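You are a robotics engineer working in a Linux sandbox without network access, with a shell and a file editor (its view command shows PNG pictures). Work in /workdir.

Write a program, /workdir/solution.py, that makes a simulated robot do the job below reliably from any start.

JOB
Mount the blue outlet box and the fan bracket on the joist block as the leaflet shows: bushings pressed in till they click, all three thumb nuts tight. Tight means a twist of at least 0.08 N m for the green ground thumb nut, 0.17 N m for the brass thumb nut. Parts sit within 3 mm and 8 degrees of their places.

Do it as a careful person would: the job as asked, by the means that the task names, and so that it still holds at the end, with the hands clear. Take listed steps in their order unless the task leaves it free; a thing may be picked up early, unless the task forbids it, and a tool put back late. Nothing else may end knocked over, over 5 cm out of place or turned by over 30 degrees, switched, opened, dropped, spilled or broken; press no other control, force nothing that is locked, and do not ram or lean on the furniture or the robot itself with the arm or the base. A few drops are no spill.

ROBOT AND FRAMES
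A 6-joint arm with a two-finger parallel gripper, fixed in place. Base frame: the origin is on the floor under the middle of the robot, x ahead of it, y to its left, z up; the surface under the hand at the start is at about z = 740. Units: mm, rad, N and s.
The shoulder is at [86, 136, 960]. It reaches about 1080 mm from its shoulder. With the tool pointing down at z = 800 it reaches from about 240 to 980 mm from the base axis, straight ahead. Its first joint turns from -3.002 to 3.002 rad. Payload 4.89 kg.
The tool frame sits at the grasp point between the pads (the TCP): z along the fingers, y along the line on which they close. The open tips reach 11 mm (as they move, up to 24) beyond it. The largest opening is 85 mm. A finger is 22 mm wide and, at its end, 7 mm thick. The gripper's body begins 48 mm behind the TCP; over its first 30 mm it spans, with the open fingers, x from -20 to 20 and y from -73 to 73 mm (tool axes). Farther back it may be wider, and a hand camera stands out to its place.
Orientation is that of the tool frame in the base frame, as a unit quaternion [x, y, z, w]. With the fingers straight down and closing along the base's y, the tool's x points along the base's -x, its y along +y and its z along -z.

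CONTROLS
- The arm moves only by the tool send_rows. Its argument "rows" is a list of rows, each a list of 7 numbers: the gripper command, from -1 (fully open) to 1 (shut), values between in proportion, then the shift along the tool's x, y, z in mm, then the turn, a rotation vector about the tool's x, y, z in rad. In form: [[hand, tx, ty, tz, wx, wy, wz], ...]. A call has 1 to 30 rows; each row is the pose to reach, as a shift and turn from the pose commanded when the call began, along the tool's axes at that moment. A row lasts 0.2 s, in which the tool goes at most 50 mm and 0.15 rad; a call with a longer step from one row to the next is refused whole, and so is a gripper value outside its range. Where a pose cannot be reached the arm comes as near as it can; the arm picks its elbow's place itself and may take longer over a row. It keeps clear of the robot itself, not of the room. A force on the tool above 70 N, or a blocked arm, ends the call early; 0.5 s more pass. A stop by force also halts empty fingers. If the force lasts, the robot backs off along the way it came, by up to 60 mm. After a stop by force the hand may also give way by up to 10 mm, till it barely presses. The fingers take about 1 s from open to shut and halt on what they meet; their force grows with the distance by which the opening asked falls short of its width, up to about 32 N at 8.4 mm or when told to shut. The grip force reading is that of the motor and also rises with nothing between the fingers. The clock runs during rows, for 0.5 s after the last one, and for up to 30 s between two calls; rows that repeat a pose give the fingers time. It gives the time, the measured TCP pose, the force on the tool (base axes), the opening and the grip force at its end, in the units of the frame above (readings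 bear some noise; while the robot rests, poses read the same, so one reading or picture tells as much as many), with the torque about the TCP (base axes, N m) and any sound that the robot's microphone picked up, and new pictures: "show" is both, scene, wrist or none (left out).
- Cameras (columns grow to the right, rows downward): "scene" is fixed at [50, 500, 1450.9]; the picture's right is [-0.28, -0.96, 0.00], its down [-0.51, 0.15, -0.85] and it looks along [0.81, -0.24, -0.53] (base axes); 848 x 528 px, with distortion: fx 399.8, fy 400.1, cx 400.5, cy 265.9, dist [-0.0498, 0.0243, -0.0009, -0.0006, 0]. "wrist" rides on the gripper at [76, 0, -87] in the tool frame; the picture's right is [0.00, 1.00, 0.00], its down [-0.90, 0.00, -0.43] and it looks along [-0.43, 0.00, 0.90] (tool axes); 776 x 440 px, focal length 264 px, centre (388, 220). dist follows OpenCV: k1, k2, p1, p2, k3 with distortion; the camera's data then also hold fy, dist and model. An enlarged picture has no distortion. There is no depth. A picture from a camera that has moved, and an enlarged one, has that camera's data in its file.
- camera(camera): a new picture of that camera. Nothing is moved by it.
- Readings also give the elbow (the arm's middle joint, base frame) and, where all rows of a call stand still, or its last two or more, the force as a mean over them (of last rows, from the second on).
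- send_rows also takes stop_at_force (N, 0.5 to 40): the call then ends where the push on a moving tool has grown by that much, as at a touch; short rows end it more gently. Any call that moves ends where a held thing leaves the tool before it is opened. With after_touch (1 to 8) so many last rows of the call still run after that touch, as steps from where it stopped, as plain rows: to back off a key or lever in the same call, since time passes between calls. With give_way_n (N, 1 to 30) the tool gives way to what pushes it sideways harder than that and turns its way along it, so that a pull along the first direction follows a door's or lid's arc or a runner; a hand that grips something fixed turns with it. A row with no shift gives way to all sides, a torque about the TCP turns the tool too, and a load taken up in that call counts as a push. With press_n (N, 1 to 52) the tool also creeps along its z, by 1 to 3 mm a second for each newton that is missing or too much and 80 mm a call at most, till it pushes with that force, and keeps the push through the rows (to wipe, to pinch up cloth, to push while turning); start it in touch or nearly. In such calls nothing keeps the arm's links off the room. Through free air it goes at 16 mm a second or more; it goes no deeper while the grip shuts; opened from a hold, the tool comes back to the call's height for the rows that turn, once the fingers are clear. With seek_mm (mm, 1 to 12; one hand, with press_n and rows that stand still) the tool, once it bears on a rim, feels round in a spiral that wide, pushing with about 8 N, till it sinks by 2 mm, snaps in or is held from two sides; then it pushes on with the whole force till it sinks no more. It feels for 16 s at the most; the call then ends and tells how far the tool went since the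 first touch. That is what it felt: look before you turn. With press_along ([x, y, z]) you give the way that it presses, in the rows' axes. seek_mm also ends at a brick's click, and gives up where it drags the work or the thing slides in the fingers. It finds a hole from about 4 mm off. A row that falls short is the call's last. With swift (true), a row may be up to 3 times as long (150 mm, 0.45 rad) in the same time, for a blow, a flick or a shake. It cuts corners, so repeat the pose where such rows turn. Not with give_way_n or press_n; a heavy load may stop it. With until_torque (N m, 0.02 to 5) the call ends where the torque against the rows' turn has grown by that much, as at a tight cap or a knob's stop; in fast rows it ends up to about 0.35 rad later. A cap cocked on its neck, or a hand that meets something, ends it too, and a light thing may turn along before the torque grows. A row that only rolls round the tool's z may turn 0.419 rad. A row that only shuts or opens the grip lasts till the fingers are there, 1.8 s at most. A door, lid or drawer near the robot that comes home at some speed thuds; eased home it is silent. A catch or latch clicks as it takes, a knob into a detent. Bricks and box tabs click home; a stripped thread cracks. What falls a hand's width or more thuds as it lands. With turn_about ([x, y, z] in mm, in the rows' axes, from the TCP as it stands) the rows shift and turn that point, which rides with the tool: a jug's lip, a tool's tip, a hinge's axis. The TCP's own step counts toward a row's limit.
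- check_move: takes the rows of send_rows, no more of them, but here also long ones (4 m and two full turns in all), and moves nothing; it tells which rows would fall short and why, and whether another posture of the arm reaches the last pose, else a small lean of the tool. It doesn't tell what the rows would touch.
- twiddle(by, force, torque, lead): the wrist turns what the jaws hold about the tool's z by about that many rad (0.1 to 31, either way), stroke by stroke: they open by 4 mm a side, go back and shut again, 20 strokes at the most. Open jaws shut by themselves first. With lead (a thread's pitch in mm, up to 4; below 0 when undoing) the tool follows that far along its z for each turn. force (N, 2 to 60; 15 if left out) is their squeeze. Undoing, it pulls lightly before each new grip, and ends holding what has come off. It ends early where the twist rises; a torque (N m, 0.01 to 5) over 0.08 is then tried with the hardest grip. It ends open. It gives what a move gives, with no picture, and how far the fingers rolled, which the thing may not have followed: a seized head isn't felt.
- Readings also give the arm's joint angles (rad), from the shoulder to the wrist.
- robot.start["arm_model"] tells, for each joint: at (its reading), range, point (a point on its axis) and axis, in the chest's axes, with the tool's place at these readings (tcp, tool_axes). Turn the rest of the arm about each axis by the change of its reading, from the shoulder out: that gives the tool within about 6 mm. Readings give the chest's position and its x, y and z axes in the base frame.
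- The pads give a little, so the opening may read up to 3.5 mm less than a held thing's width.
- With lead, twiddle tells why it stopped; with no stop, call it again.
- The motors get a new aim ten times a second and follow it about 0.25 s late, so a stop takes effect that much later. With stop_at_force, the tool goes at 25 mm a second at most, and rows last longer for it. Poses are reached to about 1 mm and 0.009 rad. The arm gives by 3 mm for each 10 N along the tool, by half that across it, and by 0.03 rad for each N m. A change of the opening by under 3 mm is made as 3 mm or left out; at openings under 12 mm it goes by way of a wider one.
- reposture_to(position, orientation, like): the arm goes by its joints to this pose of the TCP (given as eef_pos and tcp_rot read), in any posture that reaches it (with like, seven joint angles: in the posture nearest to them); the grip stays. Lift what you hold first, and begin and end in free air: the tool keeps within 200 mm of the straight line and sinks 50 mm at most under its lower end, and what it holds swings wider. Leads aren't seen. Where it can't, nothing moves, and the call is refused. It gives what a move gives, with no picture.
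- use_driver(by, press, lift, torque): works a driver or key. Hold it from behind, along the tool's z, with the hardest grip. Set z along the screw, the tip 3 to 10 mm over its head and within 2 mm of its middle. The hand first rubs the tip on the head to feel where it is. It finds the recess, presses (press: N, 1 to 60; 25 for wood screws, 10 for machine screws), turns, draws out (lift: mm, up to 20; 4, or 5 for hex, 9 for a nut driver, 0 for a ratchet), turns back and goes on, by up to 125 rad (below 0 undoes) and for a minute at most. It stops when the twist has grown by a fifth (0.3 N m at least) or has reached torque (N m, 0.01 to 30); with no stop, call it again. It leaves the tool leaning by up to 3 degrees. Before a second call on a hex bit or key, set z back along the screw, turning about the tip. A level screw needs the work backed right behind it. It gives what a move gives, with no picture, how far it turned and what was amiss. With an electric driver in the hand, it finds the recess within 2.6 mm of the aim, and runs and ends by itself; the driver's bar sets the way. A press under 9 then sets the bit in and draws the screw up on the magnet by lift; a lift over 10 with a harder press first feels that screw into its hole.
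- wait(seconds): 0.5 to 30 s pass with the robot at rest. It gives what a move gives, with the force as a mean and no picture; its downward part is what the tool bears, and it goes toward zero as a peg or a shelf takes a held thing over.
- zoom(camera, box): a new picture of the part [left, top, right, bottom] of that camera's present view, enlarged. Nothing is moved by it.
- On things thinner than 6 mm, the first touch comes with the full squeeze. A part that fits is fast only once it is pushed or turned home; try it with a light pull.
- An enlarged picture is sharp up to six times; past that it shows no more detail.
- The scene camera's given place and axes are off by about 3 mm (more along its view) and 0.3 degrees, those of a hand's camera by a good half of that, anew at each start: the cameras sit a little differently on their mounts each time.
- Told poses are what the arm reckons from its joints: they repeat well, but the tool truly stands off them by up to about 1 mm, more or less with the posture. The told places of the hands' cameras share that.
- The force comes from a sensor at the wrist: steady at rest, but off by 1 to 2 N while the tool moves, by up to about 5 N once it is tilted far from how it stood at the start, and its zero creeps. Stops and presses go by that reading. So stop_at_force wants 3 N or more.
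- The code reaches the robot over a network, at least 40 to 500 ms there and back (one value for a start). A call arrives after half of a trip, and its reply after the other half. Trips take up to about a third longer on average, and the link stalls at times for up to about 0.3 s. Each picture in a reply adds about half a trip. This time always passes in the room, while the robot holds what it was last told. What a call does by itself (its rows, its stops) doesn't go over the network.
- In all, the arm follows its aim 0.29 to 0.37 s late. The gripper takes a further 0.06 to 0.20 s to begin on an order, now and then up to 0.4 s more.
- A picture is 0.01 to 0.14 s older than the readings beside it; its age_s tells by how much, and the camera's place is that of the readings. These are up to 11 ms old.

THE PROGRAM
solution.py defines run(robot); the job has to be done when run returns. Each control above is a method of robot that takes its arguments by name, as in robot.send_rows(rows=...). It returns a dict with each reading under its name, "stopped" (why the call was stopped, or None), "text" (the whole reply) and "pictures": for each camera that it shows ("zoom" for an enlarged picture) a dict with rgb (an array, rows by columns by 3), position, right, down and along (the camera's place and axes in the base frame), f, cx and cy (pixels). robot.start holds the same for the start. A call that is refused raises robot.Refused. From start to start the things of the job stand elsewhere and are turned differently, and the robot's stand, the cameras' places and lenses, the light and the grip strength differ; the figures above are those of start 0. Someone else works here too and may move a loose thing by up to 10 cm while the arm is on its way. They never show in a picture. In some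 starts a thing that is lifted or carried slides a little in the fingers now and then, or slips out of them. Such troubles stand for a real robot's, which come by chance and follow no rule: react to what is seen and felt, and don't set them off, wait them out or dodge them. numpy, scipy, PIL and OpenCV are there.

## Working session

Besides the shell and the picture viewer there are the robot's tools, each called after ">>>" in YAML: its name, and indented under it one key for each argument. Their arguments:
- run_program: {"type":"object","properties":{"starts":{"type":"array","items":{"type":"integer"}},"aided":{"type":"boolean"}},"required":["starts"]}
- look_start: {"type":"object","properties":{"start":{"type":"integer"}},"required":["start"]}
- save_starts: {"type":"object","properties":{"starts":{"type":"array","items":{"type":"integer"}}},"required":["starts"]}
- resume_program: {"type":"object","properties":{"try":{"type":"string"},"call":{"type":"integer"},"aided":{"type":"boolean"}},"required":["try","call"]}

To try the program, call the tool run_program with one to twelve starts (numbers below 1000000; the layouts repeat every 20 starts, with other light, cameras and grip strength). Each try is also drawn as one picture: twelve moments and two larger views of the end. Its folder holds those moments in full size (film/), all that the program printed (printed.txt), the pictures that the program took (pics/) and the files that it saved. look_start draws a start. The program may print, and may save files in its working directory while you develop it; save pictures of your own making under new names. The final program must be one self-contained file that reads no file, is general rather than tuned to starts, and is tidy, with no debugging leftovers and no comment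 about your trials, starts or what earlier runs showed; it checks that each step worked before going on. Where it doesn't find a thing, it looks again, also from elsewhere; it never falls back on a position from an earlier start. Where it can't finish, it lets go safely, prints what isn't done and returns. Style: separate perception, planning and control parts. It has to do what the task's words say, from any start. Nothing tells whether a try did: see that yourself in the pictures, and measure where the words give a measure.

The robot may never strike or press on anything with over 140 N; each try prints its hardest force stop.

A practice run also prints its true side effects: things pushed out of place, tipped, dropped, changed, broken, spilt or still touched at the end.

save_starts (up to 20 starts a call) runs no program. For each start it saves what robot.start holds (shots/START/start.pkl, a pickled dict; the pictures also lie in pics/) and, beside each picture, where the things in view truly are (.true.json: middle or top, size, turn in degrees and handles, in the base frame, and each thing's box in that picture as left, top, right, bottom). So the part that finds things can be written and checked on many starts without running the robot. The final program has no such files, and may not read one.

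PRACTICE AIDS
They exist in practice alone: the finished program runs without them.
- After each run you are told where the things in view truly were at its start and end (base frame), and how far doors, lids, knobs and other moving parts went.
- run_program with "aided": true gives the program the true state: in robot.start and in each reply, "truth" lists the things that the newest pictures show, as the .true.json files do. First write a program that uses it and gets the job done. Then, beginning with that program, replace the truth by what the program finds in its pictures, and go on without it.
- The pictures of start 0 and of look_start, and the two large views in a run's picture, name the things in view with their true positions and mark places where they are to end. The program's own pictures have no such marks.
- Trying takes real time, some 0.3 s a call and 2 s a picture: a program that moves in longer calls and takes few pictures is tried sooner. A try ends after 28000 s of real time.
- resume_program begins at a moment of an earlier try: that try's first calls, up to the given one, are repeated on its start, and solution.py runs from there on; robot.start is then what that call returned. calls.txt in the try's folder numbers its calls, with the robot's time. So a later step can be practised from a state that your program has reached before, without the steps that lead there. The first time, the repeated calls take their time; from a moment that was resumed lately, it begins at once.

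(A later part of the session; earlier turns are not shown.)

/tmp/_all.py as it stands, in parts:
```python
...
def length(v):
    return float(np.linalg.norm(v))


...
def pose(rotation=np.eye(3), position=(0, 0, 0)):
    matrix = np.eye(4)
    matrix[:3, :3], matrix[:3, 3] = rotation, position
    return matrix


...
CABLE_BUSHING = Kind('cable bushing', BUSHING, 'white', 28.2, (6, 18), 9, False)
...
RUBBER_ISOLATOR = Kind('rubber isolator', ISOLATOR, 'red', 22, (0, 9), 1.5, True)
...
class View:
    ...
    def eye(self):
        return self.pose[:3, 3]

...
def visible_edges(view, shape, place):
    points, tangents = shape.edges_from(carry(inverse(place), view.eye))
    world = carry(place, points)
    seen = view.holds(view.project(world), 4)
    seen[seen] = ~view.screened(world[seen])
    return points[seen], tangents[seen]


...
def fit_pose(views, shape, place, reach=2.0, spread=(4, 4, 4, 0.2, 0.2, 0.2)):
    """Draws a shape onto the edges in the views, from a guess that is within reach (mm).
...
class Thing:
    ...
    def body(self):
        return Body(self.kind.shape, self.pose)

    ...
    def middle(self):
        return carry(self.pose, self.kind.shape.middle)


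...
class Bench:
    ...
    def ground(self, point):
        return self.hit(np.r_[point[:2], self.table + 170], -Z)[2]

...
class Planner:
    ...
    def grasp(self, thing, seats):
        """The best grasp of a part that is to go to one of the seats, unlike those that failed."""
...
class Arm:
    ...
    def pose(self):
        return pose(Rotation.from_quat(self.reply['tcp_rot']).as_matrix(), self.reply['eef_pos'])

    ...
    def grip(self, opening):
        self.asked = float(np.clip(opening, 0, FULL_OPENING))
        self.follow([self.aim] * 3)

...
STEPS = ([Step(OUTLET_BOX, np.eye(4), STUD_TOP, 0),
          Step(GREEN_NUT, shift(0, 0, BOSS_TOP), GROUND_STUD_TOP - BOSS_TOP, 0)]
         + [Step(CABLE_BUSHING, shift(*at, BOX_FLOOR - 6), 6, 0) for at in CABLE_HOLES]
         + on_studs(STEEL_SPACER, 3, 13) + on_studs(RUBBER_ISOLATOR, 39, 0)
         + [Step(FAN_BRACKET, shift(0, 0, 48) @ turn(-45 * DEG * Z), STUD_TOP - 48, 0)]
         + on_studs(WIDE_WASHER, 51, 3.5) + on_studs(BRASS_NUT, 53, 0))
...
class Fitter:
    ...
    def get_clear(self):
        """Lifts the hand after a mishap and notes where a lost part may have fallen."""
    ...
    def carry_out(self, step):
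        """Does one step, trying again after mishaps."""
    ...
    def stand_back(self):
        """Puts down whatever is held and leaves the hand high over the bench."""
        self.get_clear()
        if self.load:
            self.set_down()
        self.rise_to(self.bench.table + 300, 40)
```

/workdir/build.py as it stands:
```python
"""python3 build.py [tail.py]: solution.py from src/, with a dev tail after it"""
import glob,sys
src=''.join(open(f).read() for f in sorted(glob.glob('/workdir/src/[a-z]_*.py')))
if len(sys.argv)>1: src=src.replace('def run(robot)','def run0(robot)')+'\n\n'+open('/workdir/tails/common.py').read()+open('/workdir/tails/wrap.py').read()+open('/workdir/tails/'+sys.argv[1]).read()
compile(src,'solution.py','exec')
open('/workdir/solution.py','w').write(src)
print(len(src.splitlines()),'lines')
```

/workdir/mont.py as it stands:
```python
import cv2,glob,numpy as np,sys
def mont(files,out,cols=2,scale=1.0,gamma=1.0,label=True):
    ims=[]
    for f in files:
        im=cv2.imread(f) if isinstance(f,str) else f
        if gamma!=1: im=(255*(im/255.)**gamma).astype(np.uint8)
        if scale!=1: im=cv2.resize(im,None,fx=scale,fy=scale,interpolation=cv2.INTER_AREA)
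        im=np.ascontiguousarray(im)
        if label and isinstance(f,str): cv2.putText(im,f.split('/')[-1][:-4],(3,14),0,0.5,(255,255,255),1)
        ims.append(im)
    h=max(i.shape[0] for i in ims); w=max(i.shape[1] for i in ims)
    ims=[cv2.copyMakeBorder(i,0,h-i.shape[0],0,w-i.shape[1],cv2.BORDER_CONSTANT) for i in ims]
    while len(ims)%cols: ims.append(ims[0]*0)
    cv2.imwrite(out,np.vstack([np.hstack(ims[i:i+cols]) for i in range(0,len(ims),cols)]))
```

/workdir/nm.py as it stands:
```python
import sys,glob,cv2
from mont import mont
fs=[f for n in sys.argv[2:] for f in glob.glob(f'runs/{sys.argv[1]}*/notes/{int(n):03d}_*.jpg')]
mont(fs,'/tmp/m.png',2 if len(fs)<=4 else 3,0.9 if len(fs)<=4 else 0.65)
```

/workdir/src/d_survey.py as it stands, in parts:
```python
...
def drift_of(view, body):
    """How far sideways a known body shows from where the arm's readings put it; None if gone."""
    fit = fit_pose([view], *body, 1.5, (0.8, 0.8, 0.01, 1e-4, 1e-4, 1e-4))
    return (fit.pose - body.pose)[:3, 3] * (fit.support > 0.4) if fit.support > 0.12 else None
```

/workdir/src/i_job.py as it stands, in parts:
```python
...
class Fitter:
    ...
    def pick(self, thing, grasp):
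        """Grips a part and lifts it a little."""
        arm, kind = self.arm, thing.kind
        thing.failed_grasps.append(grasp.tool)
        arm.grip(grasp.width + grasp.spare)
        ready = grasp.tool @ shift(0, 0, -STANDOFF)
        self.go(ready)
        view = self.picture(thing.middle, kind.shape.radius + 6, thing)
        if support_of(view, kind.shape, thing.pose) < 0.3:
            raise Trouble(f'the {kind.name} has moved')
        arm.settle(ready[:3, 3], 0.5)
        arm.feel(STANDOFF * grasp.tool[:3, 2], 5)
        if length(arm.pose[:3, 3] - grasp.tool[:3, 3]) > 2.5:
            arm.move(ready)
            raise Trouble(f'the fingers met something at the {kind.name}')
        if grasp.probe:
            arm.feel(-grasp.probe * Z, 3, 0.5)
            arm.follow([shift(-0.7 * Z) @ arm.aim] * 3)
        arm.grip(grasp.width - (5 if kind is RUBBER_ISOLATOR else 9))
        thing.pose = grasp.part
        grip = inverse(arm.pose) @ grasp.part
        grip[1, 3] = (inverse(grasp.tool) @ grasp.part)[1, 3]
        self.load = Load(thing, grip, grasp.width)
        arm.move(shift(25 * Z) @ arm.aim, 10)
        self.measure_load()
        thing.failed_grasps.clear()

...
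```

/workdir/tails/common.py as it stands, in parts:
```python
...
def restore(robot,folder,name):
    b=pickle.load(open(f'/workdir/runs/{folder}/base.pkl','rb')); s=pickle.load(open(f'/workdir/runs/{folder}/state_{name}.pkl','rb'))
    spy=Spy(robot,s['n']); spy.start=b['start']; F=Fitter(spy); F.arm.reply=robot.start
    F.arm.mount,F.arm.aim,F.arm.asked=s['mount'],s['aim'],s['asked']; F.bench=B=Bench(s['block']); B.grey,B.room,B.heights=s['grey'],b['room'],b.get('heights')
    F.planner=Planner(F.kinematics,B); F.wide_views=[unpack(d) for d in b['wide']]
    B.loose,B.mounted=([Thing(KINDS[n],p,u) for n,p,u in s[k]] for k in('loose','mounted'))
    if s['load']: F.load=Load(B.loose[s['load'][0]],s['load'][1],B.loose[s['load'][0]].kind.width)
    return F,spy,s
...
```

View /tmp/m.png

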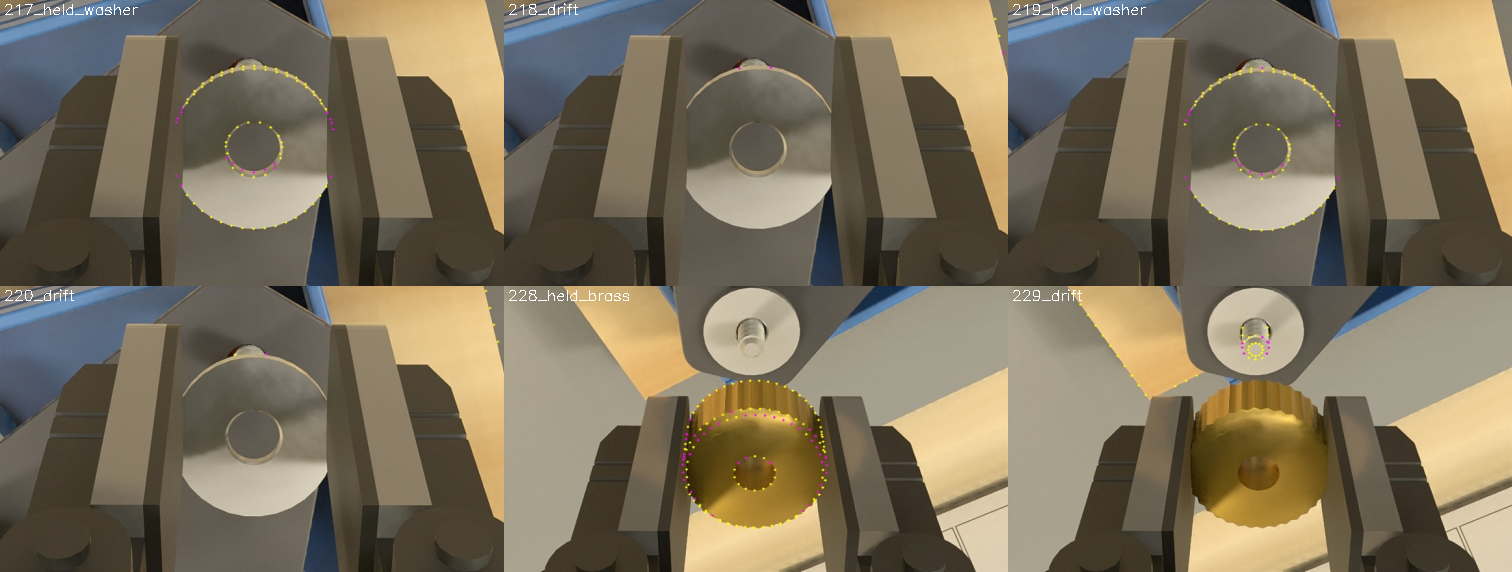

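```bash
cd /workdir; python3 - <<'E'
import re
p='src/d_survey.py'; s=open(p).read()
old='''    fit = fit_pose([view], *body, 1.5, (0.8, 0.8, 0.01, 1e-4, 1e-4, 1e-4))
    return (fit.pose - body.pose)[:3, 3] * (fit.support > 0.4) if fit.support > 0.12 else None
'''
new='''    fit = fit_pose([view], *body, 1.5, (0.8, 0.8, 0.01, 1e-4, 1e-4, 1e-4))
    gone = fit.support < 0.12 and len(visible_edges(view, *body)[0]) > 20
    return None if gone else (fit.pose - body.pose)[:3, 3] * (fit.support > 0.4)
'''
assert old in s; open(p,'w').write(s.replace(old,new))
p='src/i_job.py'; s=open(p).read()
old='''        arm.grip(grasp.width - (5 if kind is RUBBER_ISOLATOR else 9))
'''
new='''        arm.grip(grasp.width - (4 if grasp.probe else 5 if kind is RUBBER_ISOLATOR else 9))
'''
assert old in s; open(p,'w').write(s.replace(old,new))
E
cat > /tmp/chk.py <<'E'
import pickle,glob
exec(open('/workdir/dev.py').read())
E
grep -n "def noted" -A14 dev.py; sed -n 1,80p runs/042_start139/printed.txt | cut -c1-220 | tail -32; tail -5 runs/042_start139/calls.txt
```

```text
74:def noted(run,n):
75-    d=pickle.load(open(glob.glob(f'/workdir/runs/{run}*/notes/{n:03d}_*.pkl')[0],'rb')); v=unpack(d)
76-    v.screens=[(globals()[s],P) for s,P in d['screens']]; return v,globals()[d['shape']],d['place']
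  height 12.28 lateral [ 0.19 -0.07]
   [146] send_rows {'stop_at_force': 6} 10 p [597.4, -290.0, 835.5] F [-0.5, -0.6, 1.4] T [0.02, -0.09, -0.01] o 18.9 26.2 stopped in row 10: the force on the tool changed by as much as was asked; the commanded pose now 
  height 4.28 lateral [-0.05  0.11]
   [147] twiddle {'by': 12, 'force': 15, 'torque': 0.125, 'lead': 0.8} 0 p [597.7, -290.1, 834.0] F [-0.4, -0.1, 0.1] T [0.0, -0.09, -0.01] o 28.8 0.0 mean force: [-0.59, -0.28, 0.37] | fingers rolled: 12.008 | strokes: 
   [157] twiddle {'by': 15, 'force': 15, 'torque': 0.125, 'lead': 0.2} 0 p [599.1, -288.6, 829.1] F [-0.4, -0.6, -0.1] T [0.08, -0.09, 0.01] o 28.3 0.0 mean force: [-0.51, -0.58, -0.1] | fingers rolled: 14.992 | strokes:
   [160] twiddle {'by': 15, 'force': 15, 'torque': 0.125, 'lead': 0.2} 0 p [599.4, -290.0, 830.5] F [-0.3, -0.4, 0.2] T [0.04, -0.09, -0.01] o 28.3 0.0 mean force: [-0.39, -0.51, 0.04] | fingers rolled: 10.594 | strokes:
  check [43, 44] [ 0.44  0.34 -0.29] T0.0 Y3.8 sup 0.78 in block [ 0.37 -0.27  7.16]
## saved step1 at call 167, pics 71, t=642.8
===== 2 cable bushing real 937s
  block [45, 46] [ 0.2  -0.03 -0.  ] T0.0 Y0.2 sup 0.87 box [ 0.01 -0.24 -0.04] T0.1 Y-178.7
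  inspect [47, 48] cable bushing [593.9 -31.5 757.4] [593.86 -31.55 748.41] T0.0 Y-8.4 sure 0.77 hover -0.6 guesses [0, 0]
  grasp lean 0 tilt 0 facing 8 open 28.2+12 probe 0.0 at [593.86 -31.55 781.51]
  held 49 [-0.04  0.16 32.19] was [ 0.13 -0.   32.79] rot [-0.09  0.09 -0.  ] sup 0.47 free [-0.51  0.26 32.75] [ 0.21 -0.87 -0.03] open 27.6
  DROP at share 0.45 [ 603.4 -132.8  930.2] call 184
   [185] send_rows {} 3 p [603.3, -132.8, 930.2] F [-0.3, 0.4, -0.2] T [-0.06, -0.08, -0.01] o 41.6 0.0 mean force: [-0.37, 0.22, -0.25] | heard: thud
Trying again: the move was cut short: (test drop).
  check [50, 51] NONE sup 0.06 in block [-27.36 -28.86  -3.35]
  inspect [52, 53] cable bushing [ 603.4 -132.7  757.8] [ 603.39 -132.66  748.77] T0.0 Y-0.7 sure 0.76 hover -0.3 guesses [0, 0]
  block [54, 55] [0.25 0.03 0.  ] T0.0 Y0.0 sup 0.89 box [-0.14 -0.21  0.37] T0.2 Y-178.7
  inspect [56, 57] cable bushing [ 603.3 -132.8  757.8] [ 603.35 -132.77  748.8 ] T0.0 Y1.3 sure 0.76 hover -0.2 guesses [0, 0]
  grasp lean 0 tilt 0 facing -13 open 28.2+12 probe 0.0 at [ 603.35 -132.77  781.91]
  held 58 [-0.19  0.22 32.8 ] was [-0.19  0.   33.6 ] rot [-0.23  0.17 -0.  ] sup 0.58 free [-0.07  0.32 32.69] [ 0.06  0.39 -0.02] open 28.3
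  DROP at share 0.78 [ 578.2 -294.7  931.9] call 213
Trying again: the move was cut short: (test drop).
  check [59, 60] NONE sup 0.10 in block [-27.52 -28.82  -2.87]
  inspect [61, 62] cable bushing [ 593.3 -307.6  779.8] [ 592.74 -315.48  775.37] T60.8 Y74.9 sure 0.00 hover -19.0 guesses [60, 112]
  block [63, 64] [-0.12 -0.05  0.  ] T0.0 Y-0.0 sup 0.87 box [-0.18 -0.17  0.4 ] T0.2 Y-178.7
  inspect [65, 66] cable bushing [ 608.3 -314.   772.9] [ 605.34 -321.18  768.35] T59.8 Y73.3 sure 0.00 hover -18.9 guesses [60, 60]
  scan 2 ([np.float64(-19.719965539002942)], [np.float64(-5.371854023440505)], np.float64(0.0)) {}
  cand cable bushing [ 514. -269.  765.] T101 0.27
  inspect [67, 68] cable bushing [ 515.8 -267.   754.2] [ 509.21 -267.07  748.08] T47.3 Y3.1 sure 0.00 hover -4.5 guesses [109, 48]
Traceback (most recent call last):
246 860.9 s send_rows
247 861.0 s zoom
248 869.3 s send_rows
249 871.1 s send_rows
250 871.2 s zoom
```

```bash
cd /workdir; cat src/e_bench.py; cat src/b_models.py
```

```text
# ======================================================================================
# Planning: what stands where, and where the arm can go
# ======================================================================================

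class Trouble(Exception):
    """A step did not work as planned."""


class OutOfReach(Trouble):
    """The hand cannot get to where it is needed."""


class NotFound(Trouble):
    """A part cannot be found, wherever one looks."""


# A picture that shows too little can also end a fit with a numerical error.
MISHAPS = (Trouble, ValueError, IndexError, ArithmeticError, cv2.error)


class Thing:
    """A loose part, or what may be one."""

    def __init__(self, kind, place, sureness=1.0):
        self.kind, self.pose, self.sureness = kind, place, sureness
        self.failed_grasps = []

    @property
    def body(self):
        return Body(self.kind.shape, self.pose)

    @property
    def middle(self):
        return carry(self.pose, self.kind.shape.middle)


def gaps(bodies, points, limit):
    """The distances of points from the nearest body, up to a limit."""
    result = np.full(len(points), float(limit))
    for shape, place in bodies:
        near = ((points - carry(place, shape.middle)) ** 2).sum(1) < (shape.radius + limit) ** 2
        if near.any():
            result[near] = np.minimum(result[near],
                                      shape.distance(carry(inverse(place), points[near])))
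    return result


class Bench:
    """The work place: table, board and block, the parts on them, and the room's other things."""

    CELL = 8.0
    CORNER = np.array([-480.0, -880.0, TABLE_TOP])
    CELLS = (150, 220, 70)

    def __init__(self, block):
        self.block, self.frame = block, levelled(block)
        self.loose, self.mounted, self.mistaken = [], [], []
        self.grey = np.full(3, 100.0)
        self.set_heights(np.full(self.CELLS[:2], float(TALLEST_THING)))

    @property
    def table(self):
        return self.frame[2, 3] + TABLE_TOP

    def standing(self, but=None):
        """The block and the parts, mounted or loose."""
        return self.fixed(but) + [thing.body for thing in self.loose if thing is not but]

    def fixed(self, but=None):
        return ([Body(BLOCK, self.block), Body(BLOCK_FOOT, self.block), Body(PEGS, self.frame)]
                + [thing.body for thing in self.mounted if thing is not but])

    def may_hold(self, kind, point, but=None):
        """Whether a spot is neither a known part's nor one that has twice passed for this kind."""
        size = kind.shape.radius
        return (all(length(point - thing.middle) > 0.7 * min(size, thing.kind.shape.radius)
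                    for thing in self.loose + self.mounted if thing is not but)
                and sum(length(point - thing.middle) < 0.5 * size
                        for thing in self.mistaken if thing.kind is kind) < 2)

    def move_block(self, block):
        """Takes a new pose of the block; what is mounted on it goes along."""
        for thing in self.mounted:
            thing.pose = block @ inverse(self.block) @ thing.pose
        self.block = block

    def forget(self, thing):
        self.loose.remove(thing)
        self.mistaken.append(thing)

    def set_heights(self, heights):
        """Takes a map of how far the room's other things rise over the table."""
        levels = (np.arange(self.CELLS[2]) + 0.5) * self.CELL
        taken = heights[..., None] > levels
        outside, inside = (ndimage.distance_transform_edt(mask) for mask in (~taken, taken))
        self.heights = heights
        self.room = (np.where(taken, 0.5 - inside, outside - 0.5) * self.CELL).astype(np.float32)

    def room_gaps(self, points):
        cells = (carry(inverse(self.frame), points) - self.CORNER) / self.CELL - 0.5
        return ndimage.map_coordinates(self.room, cells.T, order=1, mode='nearest')

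    def ground_gaps(self, points):
        return np.minimum(BOARD.distance(carry(inverse(self.frame), points)),
                          points[:, 2] - self.table)

    def gaps(self, points, but=None, limit=40):
        """Distances from the table and from all things of the kit."""
        return np.minimum(gaps(self.standing(but), points, limit), self.ground_gaps(points))

    def hit(self, start, direction):
        """Where a ray first meets the table, the board, the block or what is mounted on it."""
        fixed = [Body(BOARD, self.frame)] + self.fixed()
        end = (self.table - start[2]) / direction[2]
        steps = np.arange(end, max(0, end + 170 / direction[2]), -0.5)[::-1]
        points = start + steps[:, None] * direction
        inside = gaps(fixed, points, 1) < 0
        return points[np.argmax(inside) if inside.any() else -1]

    def hover(self, points):
        """How far a part's points float over the table and all that is fixed on it."""
        return np.minimum(gaps(self.fixed(), points, 40), self.ground_gaps(points)).min()

    def ground(self, point):
        return self.hit(np.r_[point[:2], self.table + 170], -Z)[2]

    def open_sight(self, eye, point, but=None):
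        """Whether nothing stands between an eye and a point."""
        line = point + np.arange(25, length(eye - point), 3)[:, None] * unit(eye - point)
        return self.gaps(line, but).min() > 5 and self.room_gaps(line).min() > 0


class Kinematics:
    """The arm's joints, from the robot's own description of them."""

    def __init__(self, start):
        model = start['arm_model']
        self.used = [i for i, axis in enumerate(model['axis']) if any(axis)]
        self.chest = pose(np.array(start['chest axes']).T, start['chest position'])
        self.at, self.range, self.points, self.axes = (
            np.array(model[name], float)[self.used] for name in ('at', 'range', 'point', 'axis'))
        self.tool = pose(Rotation.from_matrix(np.array(model['tool_axes']).T).as_matrix(),
                         model['tcp'])
        elbow, wrist, offset, _ = self.points[2:]
        knuckle = carry(self.tool, -242 * Z)
        self.balls = [(2, np.linspace(elbow, wrist, 7)), (3, np.linspace(wrist, offset, 3)),
                      (4, np.linspace(offset, knuckle, 3))]

    def links(self, joints):
        link, links = self.chest, []
        for angle, point, axis in zip(joints - self.at, self.points, self.axes):
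            step = turn(angle * unit(axis))
            step[:3, 3] = point - step[:3, :3] @ point
            link = link @ step
            links.append(link)
        return links

    def forward(self, joints):
        return self.links(joints)[-1] @ self.tool

    def spine(self, joints):
        """Points in the middle of the forearm and the wrist."""
        links = self.links(joints)
        return np.vstack([carry(links[index], points) for index, points in self.balls])

    def leeway(self, joints):
        """How far (rad) the joints are from their ends, from singular postures and from the mast.

        The mast stands behind the base; the upper arm meets it when it leans back on the left.
        """
        base, shoulder, elbow, _, wrist, _ = joints
        return min(*(joints - self.range[:, 0]), *(self.range[:, 1] - joints), elbow - 0.24,
                   np.sin(wrist) - 0.24, shoulder + 0.5 - 0.2 * base, base + 1.95)

    def solve(self, goal, joints=None, leeway=0.06):
        """The joint angles for a tool pose, elbow up; None where it is out of easy reach."""
        if joints is None:
            wrist = carry(goal, -242 * Z)
            base = heading(wrist[:2] - self.points[0, :2]) - 135 / length(wrist[:2])
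            upright = swing(goal[:3, 2], -Z) @ goal
            joints = np.array([base, 0.2, 1.9, 2.1, np.pi / 2,
                               wrap(base - heading(-upright[:3, 0]))])
        for _ in range(25):
            links = self.links(joints)
            tool = links[-1] @ self.tool
            miss = np.r_[goal[:3, 3] - tool[:3, 3],
                         300 * cv2.Rodrigues(goal[:3, :3] @ tool[:3, :3].T)[0].ravel()]
            if length(miss) < 0.05:
                joints[5] = wrap(joints[5])
                return joints if self.leeway(joints) > leeway else None
            axes = np.array([link[:3, :3] @ axis for link, axis in zip(links, self.axes)])
            arms = tool[:3, 3] - [carry(link, point) for link, point in zip(links, self.points)]
            slopes = np.c_[np.cross(axes, arms), 300 * axes].T
            step = np.linalg.solve(slopes.T @ slopes + 4 * np.eye(6), slopes.T @ miss)
            joints = joints + step / max(1, np.abs(step).max() / 0.5)
        return None


# ======================================================================================
# Models of the kit and of the hand
# ======================================================================================

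def mirrored(corners):
    """A polygon that is symmetric about both axes, from its corners in the first quadrant."""
    half = corners + [(-x, y) for x, y in corners[::-1]]
    return half + [(-x, -y) for x, y in half]


def both_sides(profile, half_width):
    """A profile in the y-z plane and its mirror image, drawn out along x."""
    return [Prism(corners, -half_width, half_width, (1, 2, 0))
            for corners in (profile, [(-y, z) for y, z in profile[::-1]])]


# The bench frame lies in the middle of the block's top: x away from the robot, z up.
STUDS = [(42.0, -42.0), (-42.0, 42.0)]
CABLE_HOLES = [(28.0, 28.0), (-28.0, -28.0)]
STUD_TOP, BOARD_TOP, TABLE_TOP = 62.0, -46.0, -55.0
BOX_FLOOR, BOX_RIM, BOSS_TOP, GROUND_STUD_TOP = 2.7, 37.5, 7.0, 13.4

WOOD = Shape([slab(-68, 68, -95, 95, -38, 0)], step=8)
BLOCK = Shape(WOOD.solids
              + [c for at in STUDS for c in lathe([(2.9, 0), (2.9, 61), (1.6, STUD_TOP)], at)],
              [c for at in CABLE_HOLES for c in rod(13.4, -38, 0, at)], step=4)
BLOCK_FOOT = Shape([slab(-72, 72, -110, 110, BOARD_TOP, -38)], step=8)
BOARD = Shape([slab(-95, 145, -360, 360, TABLE_TOP, BOARD_TOP)], step=10)
PEGS = Shape([c for x in (-30, 30) for c in rod(6.5, BOARD_TOP, BOARD_TOP + 9, (x, -230))]
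             + [c for y in (186, 245) for c in rod(3, BOARD_TOP, BOARD_TOP + 14, (-38, y))])

# The parts' frames lie in the middle of their undersides, z up as they are mounted.
BOX = Shape([slab(-59.3, 59.3, -59.3, 59.3, 0, BOX_RIM)],
            [slab(-56.7, 56.7, -56.7, 56.7, BOX_FLOOR, BOX_RIM),
             slab(-56, 56, -56, 56, BOX_FLOOR + 1, 3 * BOX_RIM)]
            + [c for at in STUDS for c in rod(4.2, 0, BOX_FLOOR, at)]
            + [c for at in CABLE_HOLES for c in rod(11.4, 0, BOX_FLOOR, at)],
            lathe([(6.8, BOX_FLOOR), (6.8, BOSS_TOP), (2.3, BOSS_TOP), (2.3, 12.6),
                   (1.6, GROUND_STUD_TOP)]),
            step=3.5)
BRACKET_HOLES, LEG_WIDTH = [(59.4, 0.0), (-59.4, 0.0)], 19.2
BRACKET = Shape([Prism(mirrored([(72.6, 10.5), (68.6, 13.7), (14, 35)]), 0, 3)] + rod(26, 40, 50)
                + both_sides([(29.4, 3), (32.2, 3), (26, 40), (23.2, 40)], LEG_WIDTH / 2),
                [c for at in BRACKET_HOLES for c in rod(3.8, 0, 3, at)] + rod(13.8, 0, 3)
                + lathe([(22.3, 40), (16.5, 50)]) + [slab(0, 30, -12, 12, 40, 50)], step=2.5)
GREEN = Shape(lathe([(7.1, 0), (7.1, 5), (9.8, 5), (9.8, 14.2), (9.1, 15)]), rod(2.9, 0, 15),
              step=1.3)
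BRASS = Shape(lathe([(7.6, 0), (7.6, 5), (11.9, 5), (11.9, 14.2), (11.2, 15)]), rod(3.4, 0, 15),
              step=1.5)
BUSHING = Shape(lathe([(10.6, 0), (10.6, 6), (14.1, 6), (14.1, 18)]),
                lathe([(7, 0), (7, 17), (8, 18)]), step=2)
SPACER = Shape(rod(7, 0, 36), lathe([(4.35, 0), (3.5, 0.85), (3.5, 35.15), (4.35, 36)]), step=1.5)
ISOLATOR = Shape(rod(11, 0, 9), lathe([(4.7, 0), (3.7, 1), (3.7, 8), (4.7, 9)]), step=1.5)
WASHER = Shape(rod(11, 0, 2), rod(3.8, 0, 2), step=1.5)

# width: across the jaws; band: the heights between which the jaws bear on it;
# tips: how far above its underside the fingertips end; flips: both ends are alike.
Kind = namedtuple('Kind', 'name shape colour width band tips flips')
OUTLET_BOX = Kind('blue outlet box', BOX, 'blue', 2.6, (15, BOX_RIM), 15, False)
FAN_BRACKET = Kind('fan bracket', BRACKET, 'black', 52, (40, 50), 39.5, False)
GREEN_NUT = Kind('green ground thumb nut', GREEN, 'green', 19.6, (5, 14.2), 4, False)
BRASS_NUT = Kind('brass thumb nut', BRASS, 'brass', 23.8, (5, 14.2), 5, False)
CABLE_BUSHING = Kind('cable bushing', BUSHING, 'white', 28.2, (6, 18), 9, False)
STEEL_SPACER = Kind('steel spacer', SPACER, 'steel', 14, (0, 36), 24, True)
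RUBBER_ISOLATOR = Kind('rubber isolator', ISOLATOR, 'red', 22, (0, 9), 1.5, True)
WIDE_WASHER = Kind('wide washer', WASHER, 'steel', 22, (0, 2), -2.5, True)
LARGE = (OUTLET_BOX, FAN_BRACKET)
SMALL = (GREEN_NUT, BRASS_NUT, RUBBER_ISOLATOR, CABLE_BUSHING, STEEL_SPACER, WIDE_WASHER)

FULL_OPENING, PAD_HALF_WIDTH = 85.0, 11.0
CAMERA_PITCH = 25.5 * DEG
CAMERA_MOUNT = shift(75.1, 0, -87.2) @ turn(-CAMERA_PITCH * Y) @ turn(np.pi / 2 * Z)


def tip_reach(opening):
    """How far the fingertips reach beyond the TCP."""
    return np.sqrt(57.15 ** 2 - (opening / 2 - 4.9) ** 2) - 32.3


@lru_cache(None)
def fingers(opening):
    """The pads, their linkages and the palm, in the tool frame."""
    y, z = opening / 2, tip_reach(opening)
    outer = max(63, y + 31)
    return Shape(
        both_sides([(y, z - 38), (y + 6.5, z - 38), (y + 6.5, z), (y, z)], PAD_HALF_WIDTH)
        + both_sides([(y + 5, z - 40), (y + 13, z - 40), (y + 13, z - 6), (y + 5, z - 6)], 7.5)
        + both_sides([(min(y, 7), -87), (40, -100), (outer, -72 - y / 2), (y + 33, z - 45),
                      (y + 15, z - 38), (y, z - 38)], 14)
        + [Prism([(-42, -100), (42, -100), (42, -80), (25, -50), (-25, -50), (-42, -80)],
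                 -19.5, 19.5, (1, 2, 0))], step=4)


def skin(shape, step):
    """Points all over a shape's surface."""
    axes = [np.arange(a - step, b + step, step)
            for a, b in zip(shape.points.min(0), shape.points.max(0))]
    grid = np.stack(np.meshgrid(*axes), -1).reshape(-1, 3)
    depth = shape.distance(grid)
    return np.vstack([shape.points, grid[(depth <= 0) & (depth > -step)]])


HAND_BODY = skin(Shape(rod(38.5, -215, -100) + [slab(62, 100, -13, 13, -120, -84),
                                                slab(36, 70, -6, 6, -130, -105),
                                                slab(-55, -30, -15, 15, -125, -84)], step=10), 12)


@lru_cache(None)
def hand_points(opening):
    """Points on the hand, and the gap that each should keep from things."""
    points = np.vstack([skin(fingers(opening), 6), HAND_BODY])
    return points, 0.7 + 0.045 * np.maximum(tip_reach(opening) - points[:, 2] - 12, 0)
```

```bash
cd /workdir; sed -n 211,218p runs/042_start139/calls.txt; cat > tails/res.py <<'E'

def run(robot):
    F,spy,s=restore(robot,'042_start139','step1'); spy.n=214; A=F.arm
    A.aim=A.pose; A.asked=A.opening
    t=min((t for t in F.bench.loose if t.kind is CABLE_BUSHING),key=lambda t:length(t.middle[:2]-(593.9,-31.5)))
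    t.pose=pose(np.eye(3),np.array([578.2,-294.7,0.])); t.pose[2,3]=F.bench.ground(np.array([578.2,-294.7,900.]))
    F.bench.loose.remove(t); F.bench.loose.append(t)
    F.get_clear()
    for step in STEPS[2:4]: F.carry_out(step)
    F.stand_back(); print('DONE')
E
python3 build.py res.py
```

```text
211 746.0 s send_rows
212 746.1 s zoom
213 752.6 s send_rows
214 754.4 s send_rows
215 756.2 s send_rows
216 757.7 s send_rows
217 759.9 s send_rows
218 763.2 s send_rows
2394 lines
```

>>> resume_program:
  try: "042_start139"
  call: 214

```text
start 139: the program crashed; ended at 1365 s after 198 calls; force stops 0; side effects: ob bush is still touched; picture: runs/043_start139/film.png
truly, at the start (base frame, mm): blue outlet box middle [748.0, 63.0, 768.0], turned 61.0 degrees; steel spacer middle [435.0, -39.0, 758.0], turned -171.0 degrees; rubber isolator middle [756.0, -485.0, 744.0], turned 78.0 degrees; wide washer middle [628.0, -520.0, 759.0], turned -90.0 degrees; steel spacer middle [570.0, 150.0, 758.0], turned -154.0 degrees; rubber isolator middle [456.0, -441.0, 744.0], turned -30.0 degrees; wide washer middle [568.0, -520.0, 759.0], turned -90.0 degrees; ball seat bracket middle [730.0, -606.0, 774.0], turned 107.0 degrees; green ground thumb nut middle [554.0, -129.0, 756.0], turned -165.0 degrees; cable bushing middle [573.0, -84.0, 758.0], turned 19.0 degrees; brass thumb nut middle [628.0, -585.0, 756.0], turned 90.0 degrees; cable bushing middle [594.0, -32.0, 758.0], turned -4.0 degrees; brass thumb nut middle [568.0, -585.0, 756.0], turned 90.0 degrees; joist block middle [598.0, -290.0, 803.0], turned -90.0 degrees; grey kit board middle [623.0, -290.0, 751.0], turned -90.0 degrees
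truly, at the end (base frame, mm): blue outlet box middle [598.0, -290.0, 814.0], turned 91.0 degrees; steel spacer middle [435.0, -39.0, 758.0], turned -171.0 degrees; rubber isolator middle [756.0, -485.0, 744.0], turned 78.0 degrees; wide washer middle [628.0, -520.0, 759.0], turned -90.0 degrees; steel spacer middle [570.0, 150.0, 758.0], turned -154.0 degrees; rubber isolator middle [456.0, -441.0, 744.0], turned -30.0 degrees; wide washer middle [568.0, -520.0, 759.0], turned -90.0 degrees; ball seat bracket middle [730.0, -606.0, 774.0], turned 107.0 degrees; green ground thumb nut middle [598.0, -290.0, 810.0], turned 114.0 degrees; cable bushing middle [571.0, -319.0, 830.0], turned -162.0 degrees; brass thumb nut middle [628.0, -585.0, 756.0], turned 90.0 degrees; cable bushing middle [574.0, -316.0, 807.0], turned 139.0 degrees; brass thumb nut middle [568.0, -585.0, 756.0], turned 90.0 degrees; joist block middle [598.0, -290.0, 803.0], turned -90.0 degrees; grey kit board middle [623.0, -290.0, 751.0], turned -90.0 degrees; outlet box leaflet middle [886.0, -264.0, 873.0], turned -90.0 degrees
 r
  set down done 381
  block [61, 62] [-0.07 -0.03  0.  ] T0.0 Y-0.0 sup 0.86 box [-0.23 -0.1   0.27] T0.3 Y-178.8
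  inspect [63, 64] cable bushing [667.9 -68.9 757.6] [667.87 -68.91 748.61] T0.0 Y-2.5 sure 0.77 hover -0.4 guesses [0, 0]
  grasp lean 0 tilt 0 facing -3 open 28.2+12 probe 0.0 at [667.87 -68.91 781.72]
  held 65 [-0.12  0.11 32.12] was [-0.16  0.   32.98] rot [-0.02  0.09 -0.  ] sup 0.57 free [-0.01  0.21 32.03] [ 0.4   0.3  -0.04] open 28.3
  held 66 [-0.12  0.15 32.12] was [-0.12  0.11 32.12] rot [-0.03  0.1   0.  ] sup 0.57 free [-0.01  0.18 32.14] [ 0.13  0.64 -0.01] open 28.3
  drift 67 [ 0.4  -0.57 -0.  ] sup 0.53
   [402] send_rows {'stop_at_force': 6} 7 p [571.0, -318.2, 853.1] F [-0.5, 0.7, 0.8] T [-0.13, -0.13, 0.0] o 28.3 30.0 stopped in row 5: the force on the tool changed by as much as was asked; the commanded pose now lies on the ro
Trying again: something is in the way of the cable bushing.
  held 68 [-0.1   0.15 32.11] was [-0.12  0.15 32.12] rot [-0.01  0.08 -0.  ] sup 0.57 free [-0.04  0.13 32.11] [-0.16  0.36  0.01] open 28.3
  drift 69 [ 0.7  -0.36 -0.  ] sup 0.55
   [407] send_rows {'stop_at_force': 6} 7 p [571.3, -318.0, 853.1] F [-0.3, 0.3, 0.2] T [-0.1, -0.07, -0.01] o 28.3 30.3 stopped in row 4: the force on the tool changed by as much as was asked; the commanded pose now lies on the ro
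Trying again: something is in the way of the cable bushing.
  held 70 [-0.09  0.15 32.1 ] was [-0.1   0.15 32.11] rot [ 0.05  0.04 -0.  ] sup 0.57 free [-0.04  0.22 32.06] [ 0.39  0.19 -0.  ] open 28.3
  drift 71 [ 0.56 -0.62 -0.  ] sup 0.57
   [412] send_rows {'stop_at_force': 6} 7 p [571.6, -318.6, 853.1] F [-0.8, 0.7, 0.5] T [-0.06, -0.13, -0.01] o 28.3 29.6 stopped in row 4: the force on the tool changed by as much as was asked; the commanded pose now lies on the ro
Trying again: something is in the way of the cable bushing.
Traceback (most recent call last):
  File "solution.py", line 2393, in run
    for step in STEPS[2:4]: F.carry_out(step)
                            ~~~~~~~~~~~^^^^^^
  File "solution.py", line 2365, in new
    out=old(F,*a,**k)
  File "solution.py", line 2239, in carry_out
    raise Trouble(f'the {step.kind.name} could not be mounted')
<run_path>.Trouble: the cable bushing could not be mounted
```

```bash
cd /workdir; cut -c1-230 runs/043_start139/printed.txt | head -70
```

```text
===== 2 cable bushing real 764s
  block [1, 2] [ 0.42 -0.24  0.  ] T0.0 Y0.2 sup 0.87 box [-0.22 -0.15  0.48] T0.2 Y-178.7
  inspect [3, 4] cable bushing [ 592.2 -307.1  778.5] [ 584.12 -311.12  778.5 ] T90.0 Y-150.8 sure 0.00 hover -19.0 guesses [90, 59]
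  scan 1 ([np.float64(-19.545643348382896)], [np.float64(-5.318958146211514)], np.float64(0.0)) {}
  at block [5, 6, 7, 8]
  cand cable bushing [ 575. -314.  801.] T90 0.72
  inspect [9, 10] cable bushing [ 573.3 -315.7  807.1] [ 579.05 -309.3   804.54] T73.2 Y-135.3 sure 0.42 hover -0.8 guesses [60, 59]
  inspect [11, 12] cable bushing [ 573.  -316.7  806.2] [ 579.01 -310.83  802.94] T69.1 Y-131.4 sure 0.40 hover -0.7 guesses [90, 60]
  inspect [13, 14] cable bushing [ 573.1 -316.1  807.3] [ 578.91 -310.01  804.03] T68.5 Y-117.6 sure 0.40 hover -0.5 guesses [61, 59]
  inspect [15, 16] cable bushing [ 573.3 -316.8  806.6] [ 579.39 -310.99  803.53] T70.3 Y-136.6 sure 0.39 hover -0.6 guesses [60, 60]
  scan 2 ([np.float64(-24.415874760631027)], [np.float64(-26.330704954244652)], np.float64(0.0)) {}
  cand cable bushing [ 513. -307.  765.] T101 0.28
  inspect [17, 18] cable bushing [ 518.1 -311.4  765.9] [ 526.67 -311.38  768.65] T107.6 Y-34.8 sure 0.01 hover 0.3 guesses [108, 134]
  cand cable bushing [ 507. -307.  763.] T79 0.27
  inspect [19, 20] cable bushing [ 517.7 -311.3  765.9] [ 526.22 -311.32  768.89] T109.1 Y0.1 sure 0.01 hover 0.5 guesses [109, 47]
  at block [21, 22, 23, 24]
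  cand cable bushing [ 575. -315.  801.] T90 0.69
  inspect [25, 26] cable bushing [ 573.  -316.9  806.4] [ 579.19 -311.18  803.21] T69.0 Y-138.9 sure 0.36 hover -0.5 guesses [60, 60]
  inspect [27, 28] cable bushing [ 572.6 -316.2  808. ] [ 578.19 -310.19  804.35] T66.2 Y-115.8 sure 0.38 hover -0.1 guesses [61, 60]
  inspect [29, 30] cable bushing [ 573.6 -315.7  806.6] [ 579.32 -309.26  804.05] T73.5 Y-109.6 sure 0.39 hover -0.7 guesses [60, 73]
  cand cable bushing [ 573. -316.  808.] T74 0.68
  cand cable bushing [ 527. -245.  834.] T70 0.30
  inspect [31, 32] cable bushing [ 557.6 -257.4  821.2] [ 563.98 -251.07  821.24] T90.1 Y44.8 sure 0.01 hover -0.1 guesses [90, 84]
  cand cable bushing [ 513. -266.  765.] T103 0.27
  inspect [33, 34] cable bushing [ 501.  -271.9  764.9] [ 494.26 -271.93  759.  ] T48.9 Y0.0 sure 0.03 hover 2.5 guesses [109, 49]
  cand cable bushing [ 569. -314.  812.] T90 0.27
  cand cable bushing [ 504. -230.  763.] T81 0.27
  inspect [35, 36] cable bushing [ 491.6 -223.7  781.9] [ 498.19 -223.71  788.1 ] T133.3 Y-0.0 sure 0.00 hover 18.4 guesses [65, 136]
  cand cable bushing [ 625. -262.  806.] T168 0.25
  inspect [37, 38] cable bushing [ 627.2 -255.1  792.9] [ 633.98 -251.15  788.52] T61.0 Y-165.7 sure 0.00 hover -6.0 guesses [108, 60]
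  scan 3 ([np.float64(-24.415874760631027)], [np.float64(-26.330704954244652)], np.float64(1.3962634015954636)) {}
  cand cable bushing [ 510. -341.  763.] T84 0.26
  inspect [39, 40] cable bushing [ 519.1 -327.1  764.4] [ 527.68 -327.13  767.08] T107.3 Y-8.4 sure 0.01 hover -0.7 guesses [107, 113]
  scan 4 ([np.float64(-24.415874760631027)], [np.float64(-26.330704954244652)], np.float64(-0.8726646259971648)) {}
  inspect [41, 42] cable bushing [572.8 -83.5 757.5] [572.84 -83.52 748.47] T0.0 Y-1.5 sure 0.75 hover -0.5 guesses [0, 0]
  grasp lean 0 tilt 0 facing 48 open 28.2+12 probe 0.0 at [572.84 -83.52 781.58]
  held 43 [-0.03  0.1  32.72] was [-0.18  0.   33.43] rot [-0.1  -0.08  0.  ] sup 0.55 free [ 0.31  0.12 32.13] [-0.25 -0.1  -0.01] open 28.3
  held 44 [ 0.14  0.13 32.41] was [-0.03  0.1  32.72] rot [-0.08  0.05 -0.  ] sup 0.62 free [ 0.33  0.12 32.24] [-0.15  0.51 -0.11] open 28.3
  drift 45 [-0.32 -0.25  0.  ] sup 0.79
   [330] send_rows {'stop_at_force': 6} 7 p [571.4, -318.6, 853.4] F [-0.3, 0.0, 0.8] T [-0.04, -0.12, -0.01] o 28.3 29.5 stopped in row 5: the force on the tool changed by as much as was asked; the commanded pose now lies on the 
Trying again: something is in the way of the cable bushing.
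  held 46 [ 0.24  0.14 32.26] was [ 0.14  0.13 32.41] rot [ 0.02  0.   -0.  ] sup 0.61 free [ 0.19  0.13 32.03] [-0.04 -1.04  0.04] open 28.3
  drift 47 [-0.12 -0.19  0.  ] sup 0.79
   [335] send_rows {'stop_at_force': 6} 7 p [570.7, -318.8, 853.7] F [-0.6, -0.1, -0.1] T [-0.02, -0.13, -0.01] o 28.3 29.6 stopped in row 4: the force on the tool changed by as much as was asked; the commanded pose now lies on th
Trying again: something is in the way of the cable bushing.
  held 48 [ 0.29  0.13 32.16] was [ 0.24  0.14 32.26] rot [-0.03 -0.14 -0.  ] sup 0.60 free [ 0.17  0.06 32.02] [-0.43 -1.09  0.  ] open 28.3
  drift 49 [-0.21 -0.22  0.  ] sup 0.73
   [340] send_rows {'stop_at_force': 6} 7 p [571.3, -318.5, 853.2] F [-0.2, -0.2, 0.8] T [0.0, -0.1, -0.01] o 28.3 30.0 stopped in row 5: the force on the tool changed by as much as was asked; the commanded pose now lies on the ro
Trying again: something is in the way of the cable bushing.
  set_down 341
   [343] send_rows {'stop_at_force': 3} 24 p [667.3, -69.2, 781.9] F [-0.5, 0.5, 0.4] T [-0.08, -0.11, -0.01] o 28.3 29.7 stopped in row 24: the force on the tool changed by as much as was asked; the commanded pose now lies on the
  set down done 345
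  block [50, 51] [-0.05  0.12 -0.  ] T0.0 Y0.0 sup 0.87 box [-0.12 -0.13  0.18] T0.2 Y-178.7
  inspect [52, 53] cable bushing [667.3 -69.  757.5] [667.32 -69.01 748.54] T0.0 Y-2.4 sure 0.75 hover -0.5 guesses [0, 0]
  grasp lean 0 tilt 0 facing -9 open 28.2+12 probe 0.0 at [667.32 -69.01 781.64]
  held 54 [ 0.18  0.12 32.68] was [ 0.04 -0.   33.56] rot [-0.15  0.12  0.  ] sup 0.57 free [ 0.39  0.18 32.45] [0.05 0.35 0.01] open 28.3
  held 55 [ 0.25  0.15 32.65] was [ 0.18  0.12 32.68] rot [ 0.04  0.05 -0.  ] sup 0.62 free [ 0.24  0.21 32.35] [ 0.39 -1.12  0.03] open 28.3
  drift 56 [-0.03  0.03  0.  ] sup 0.83
   [366] send_rows {'stop_at_force': 6} 7 p [571.1, -318.8, 854.0] F [-0.2, 0.0, 0.3] T [-0.03, -0.06, 0.0] o 28.3 36.3 stopped in row 4: the force on the tool changed by as much as was asked; the commanded pose now lies on the ro
Trying again: something is in the way of the cable bushing.
  held 57 [ 0.32  0.16 32.52] was [ 0.25  0.15 32.65] rot [ 0.02  0.03 -0.  ] sup 0.65 free [ 0.32  0.19 32.34] [ 0.17 -0.83  0.04] open 28.3
  drift 58 [-0.42 -0.3   0.  ] sup 0.82
   [371] send_rows {'stop_at_force': 6} 7 p [571.2, -318.7, 853.7] F [-0.1, 0.1, 0.6] T [-0.04, -0.05, 0.0] o 28.3 36.4 stopped in row 5: the force on the tool changed by as much as was asked; the commanded pose now lies on the ro
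Trying again: something is in the way of the cable bushing.
  held 59 [ 0.35  0.17 32.5 ] was [ 0.32  0.16 32.52] rot [ 0.06  0.07 -0.  ] sup 0.64 free [ 0.32  0.17 32.37] [ 0.05 -0.75  0.03] open 28.3
  drift 60 [-0.09 -0.16 -0.  ] sup 0.82
   [376] send_rows {'stop_at_force': 6} 7 p [571.2, -318.5, 853.9] F [-0.5, 0.0, 0.7] T [-0.02, -0.11, 0.0] o 28.3 36.3 stopped in row 5: the force on the tool changed by as much as was asked; the commanded pose now lies on the ro
Trying again: something is in the way of the cable bushing.
  set_down 377
   [379] send_rows {'stop_at_force': 3} 24 p [668.0, -69.2, 782.0] F [-0.3, 0.2, 0.3] T [-0.03, -0.07, 0.0] o 28.3 37.3 stopped in row 24: the force on the tool changed by as much as was asked; the commanded pose now lies on the r
```

```bash
cd /workdir; python3 nm.py 043_start139 9 10 11 12 13 14 15 16 8
```

```text
(no output)
```

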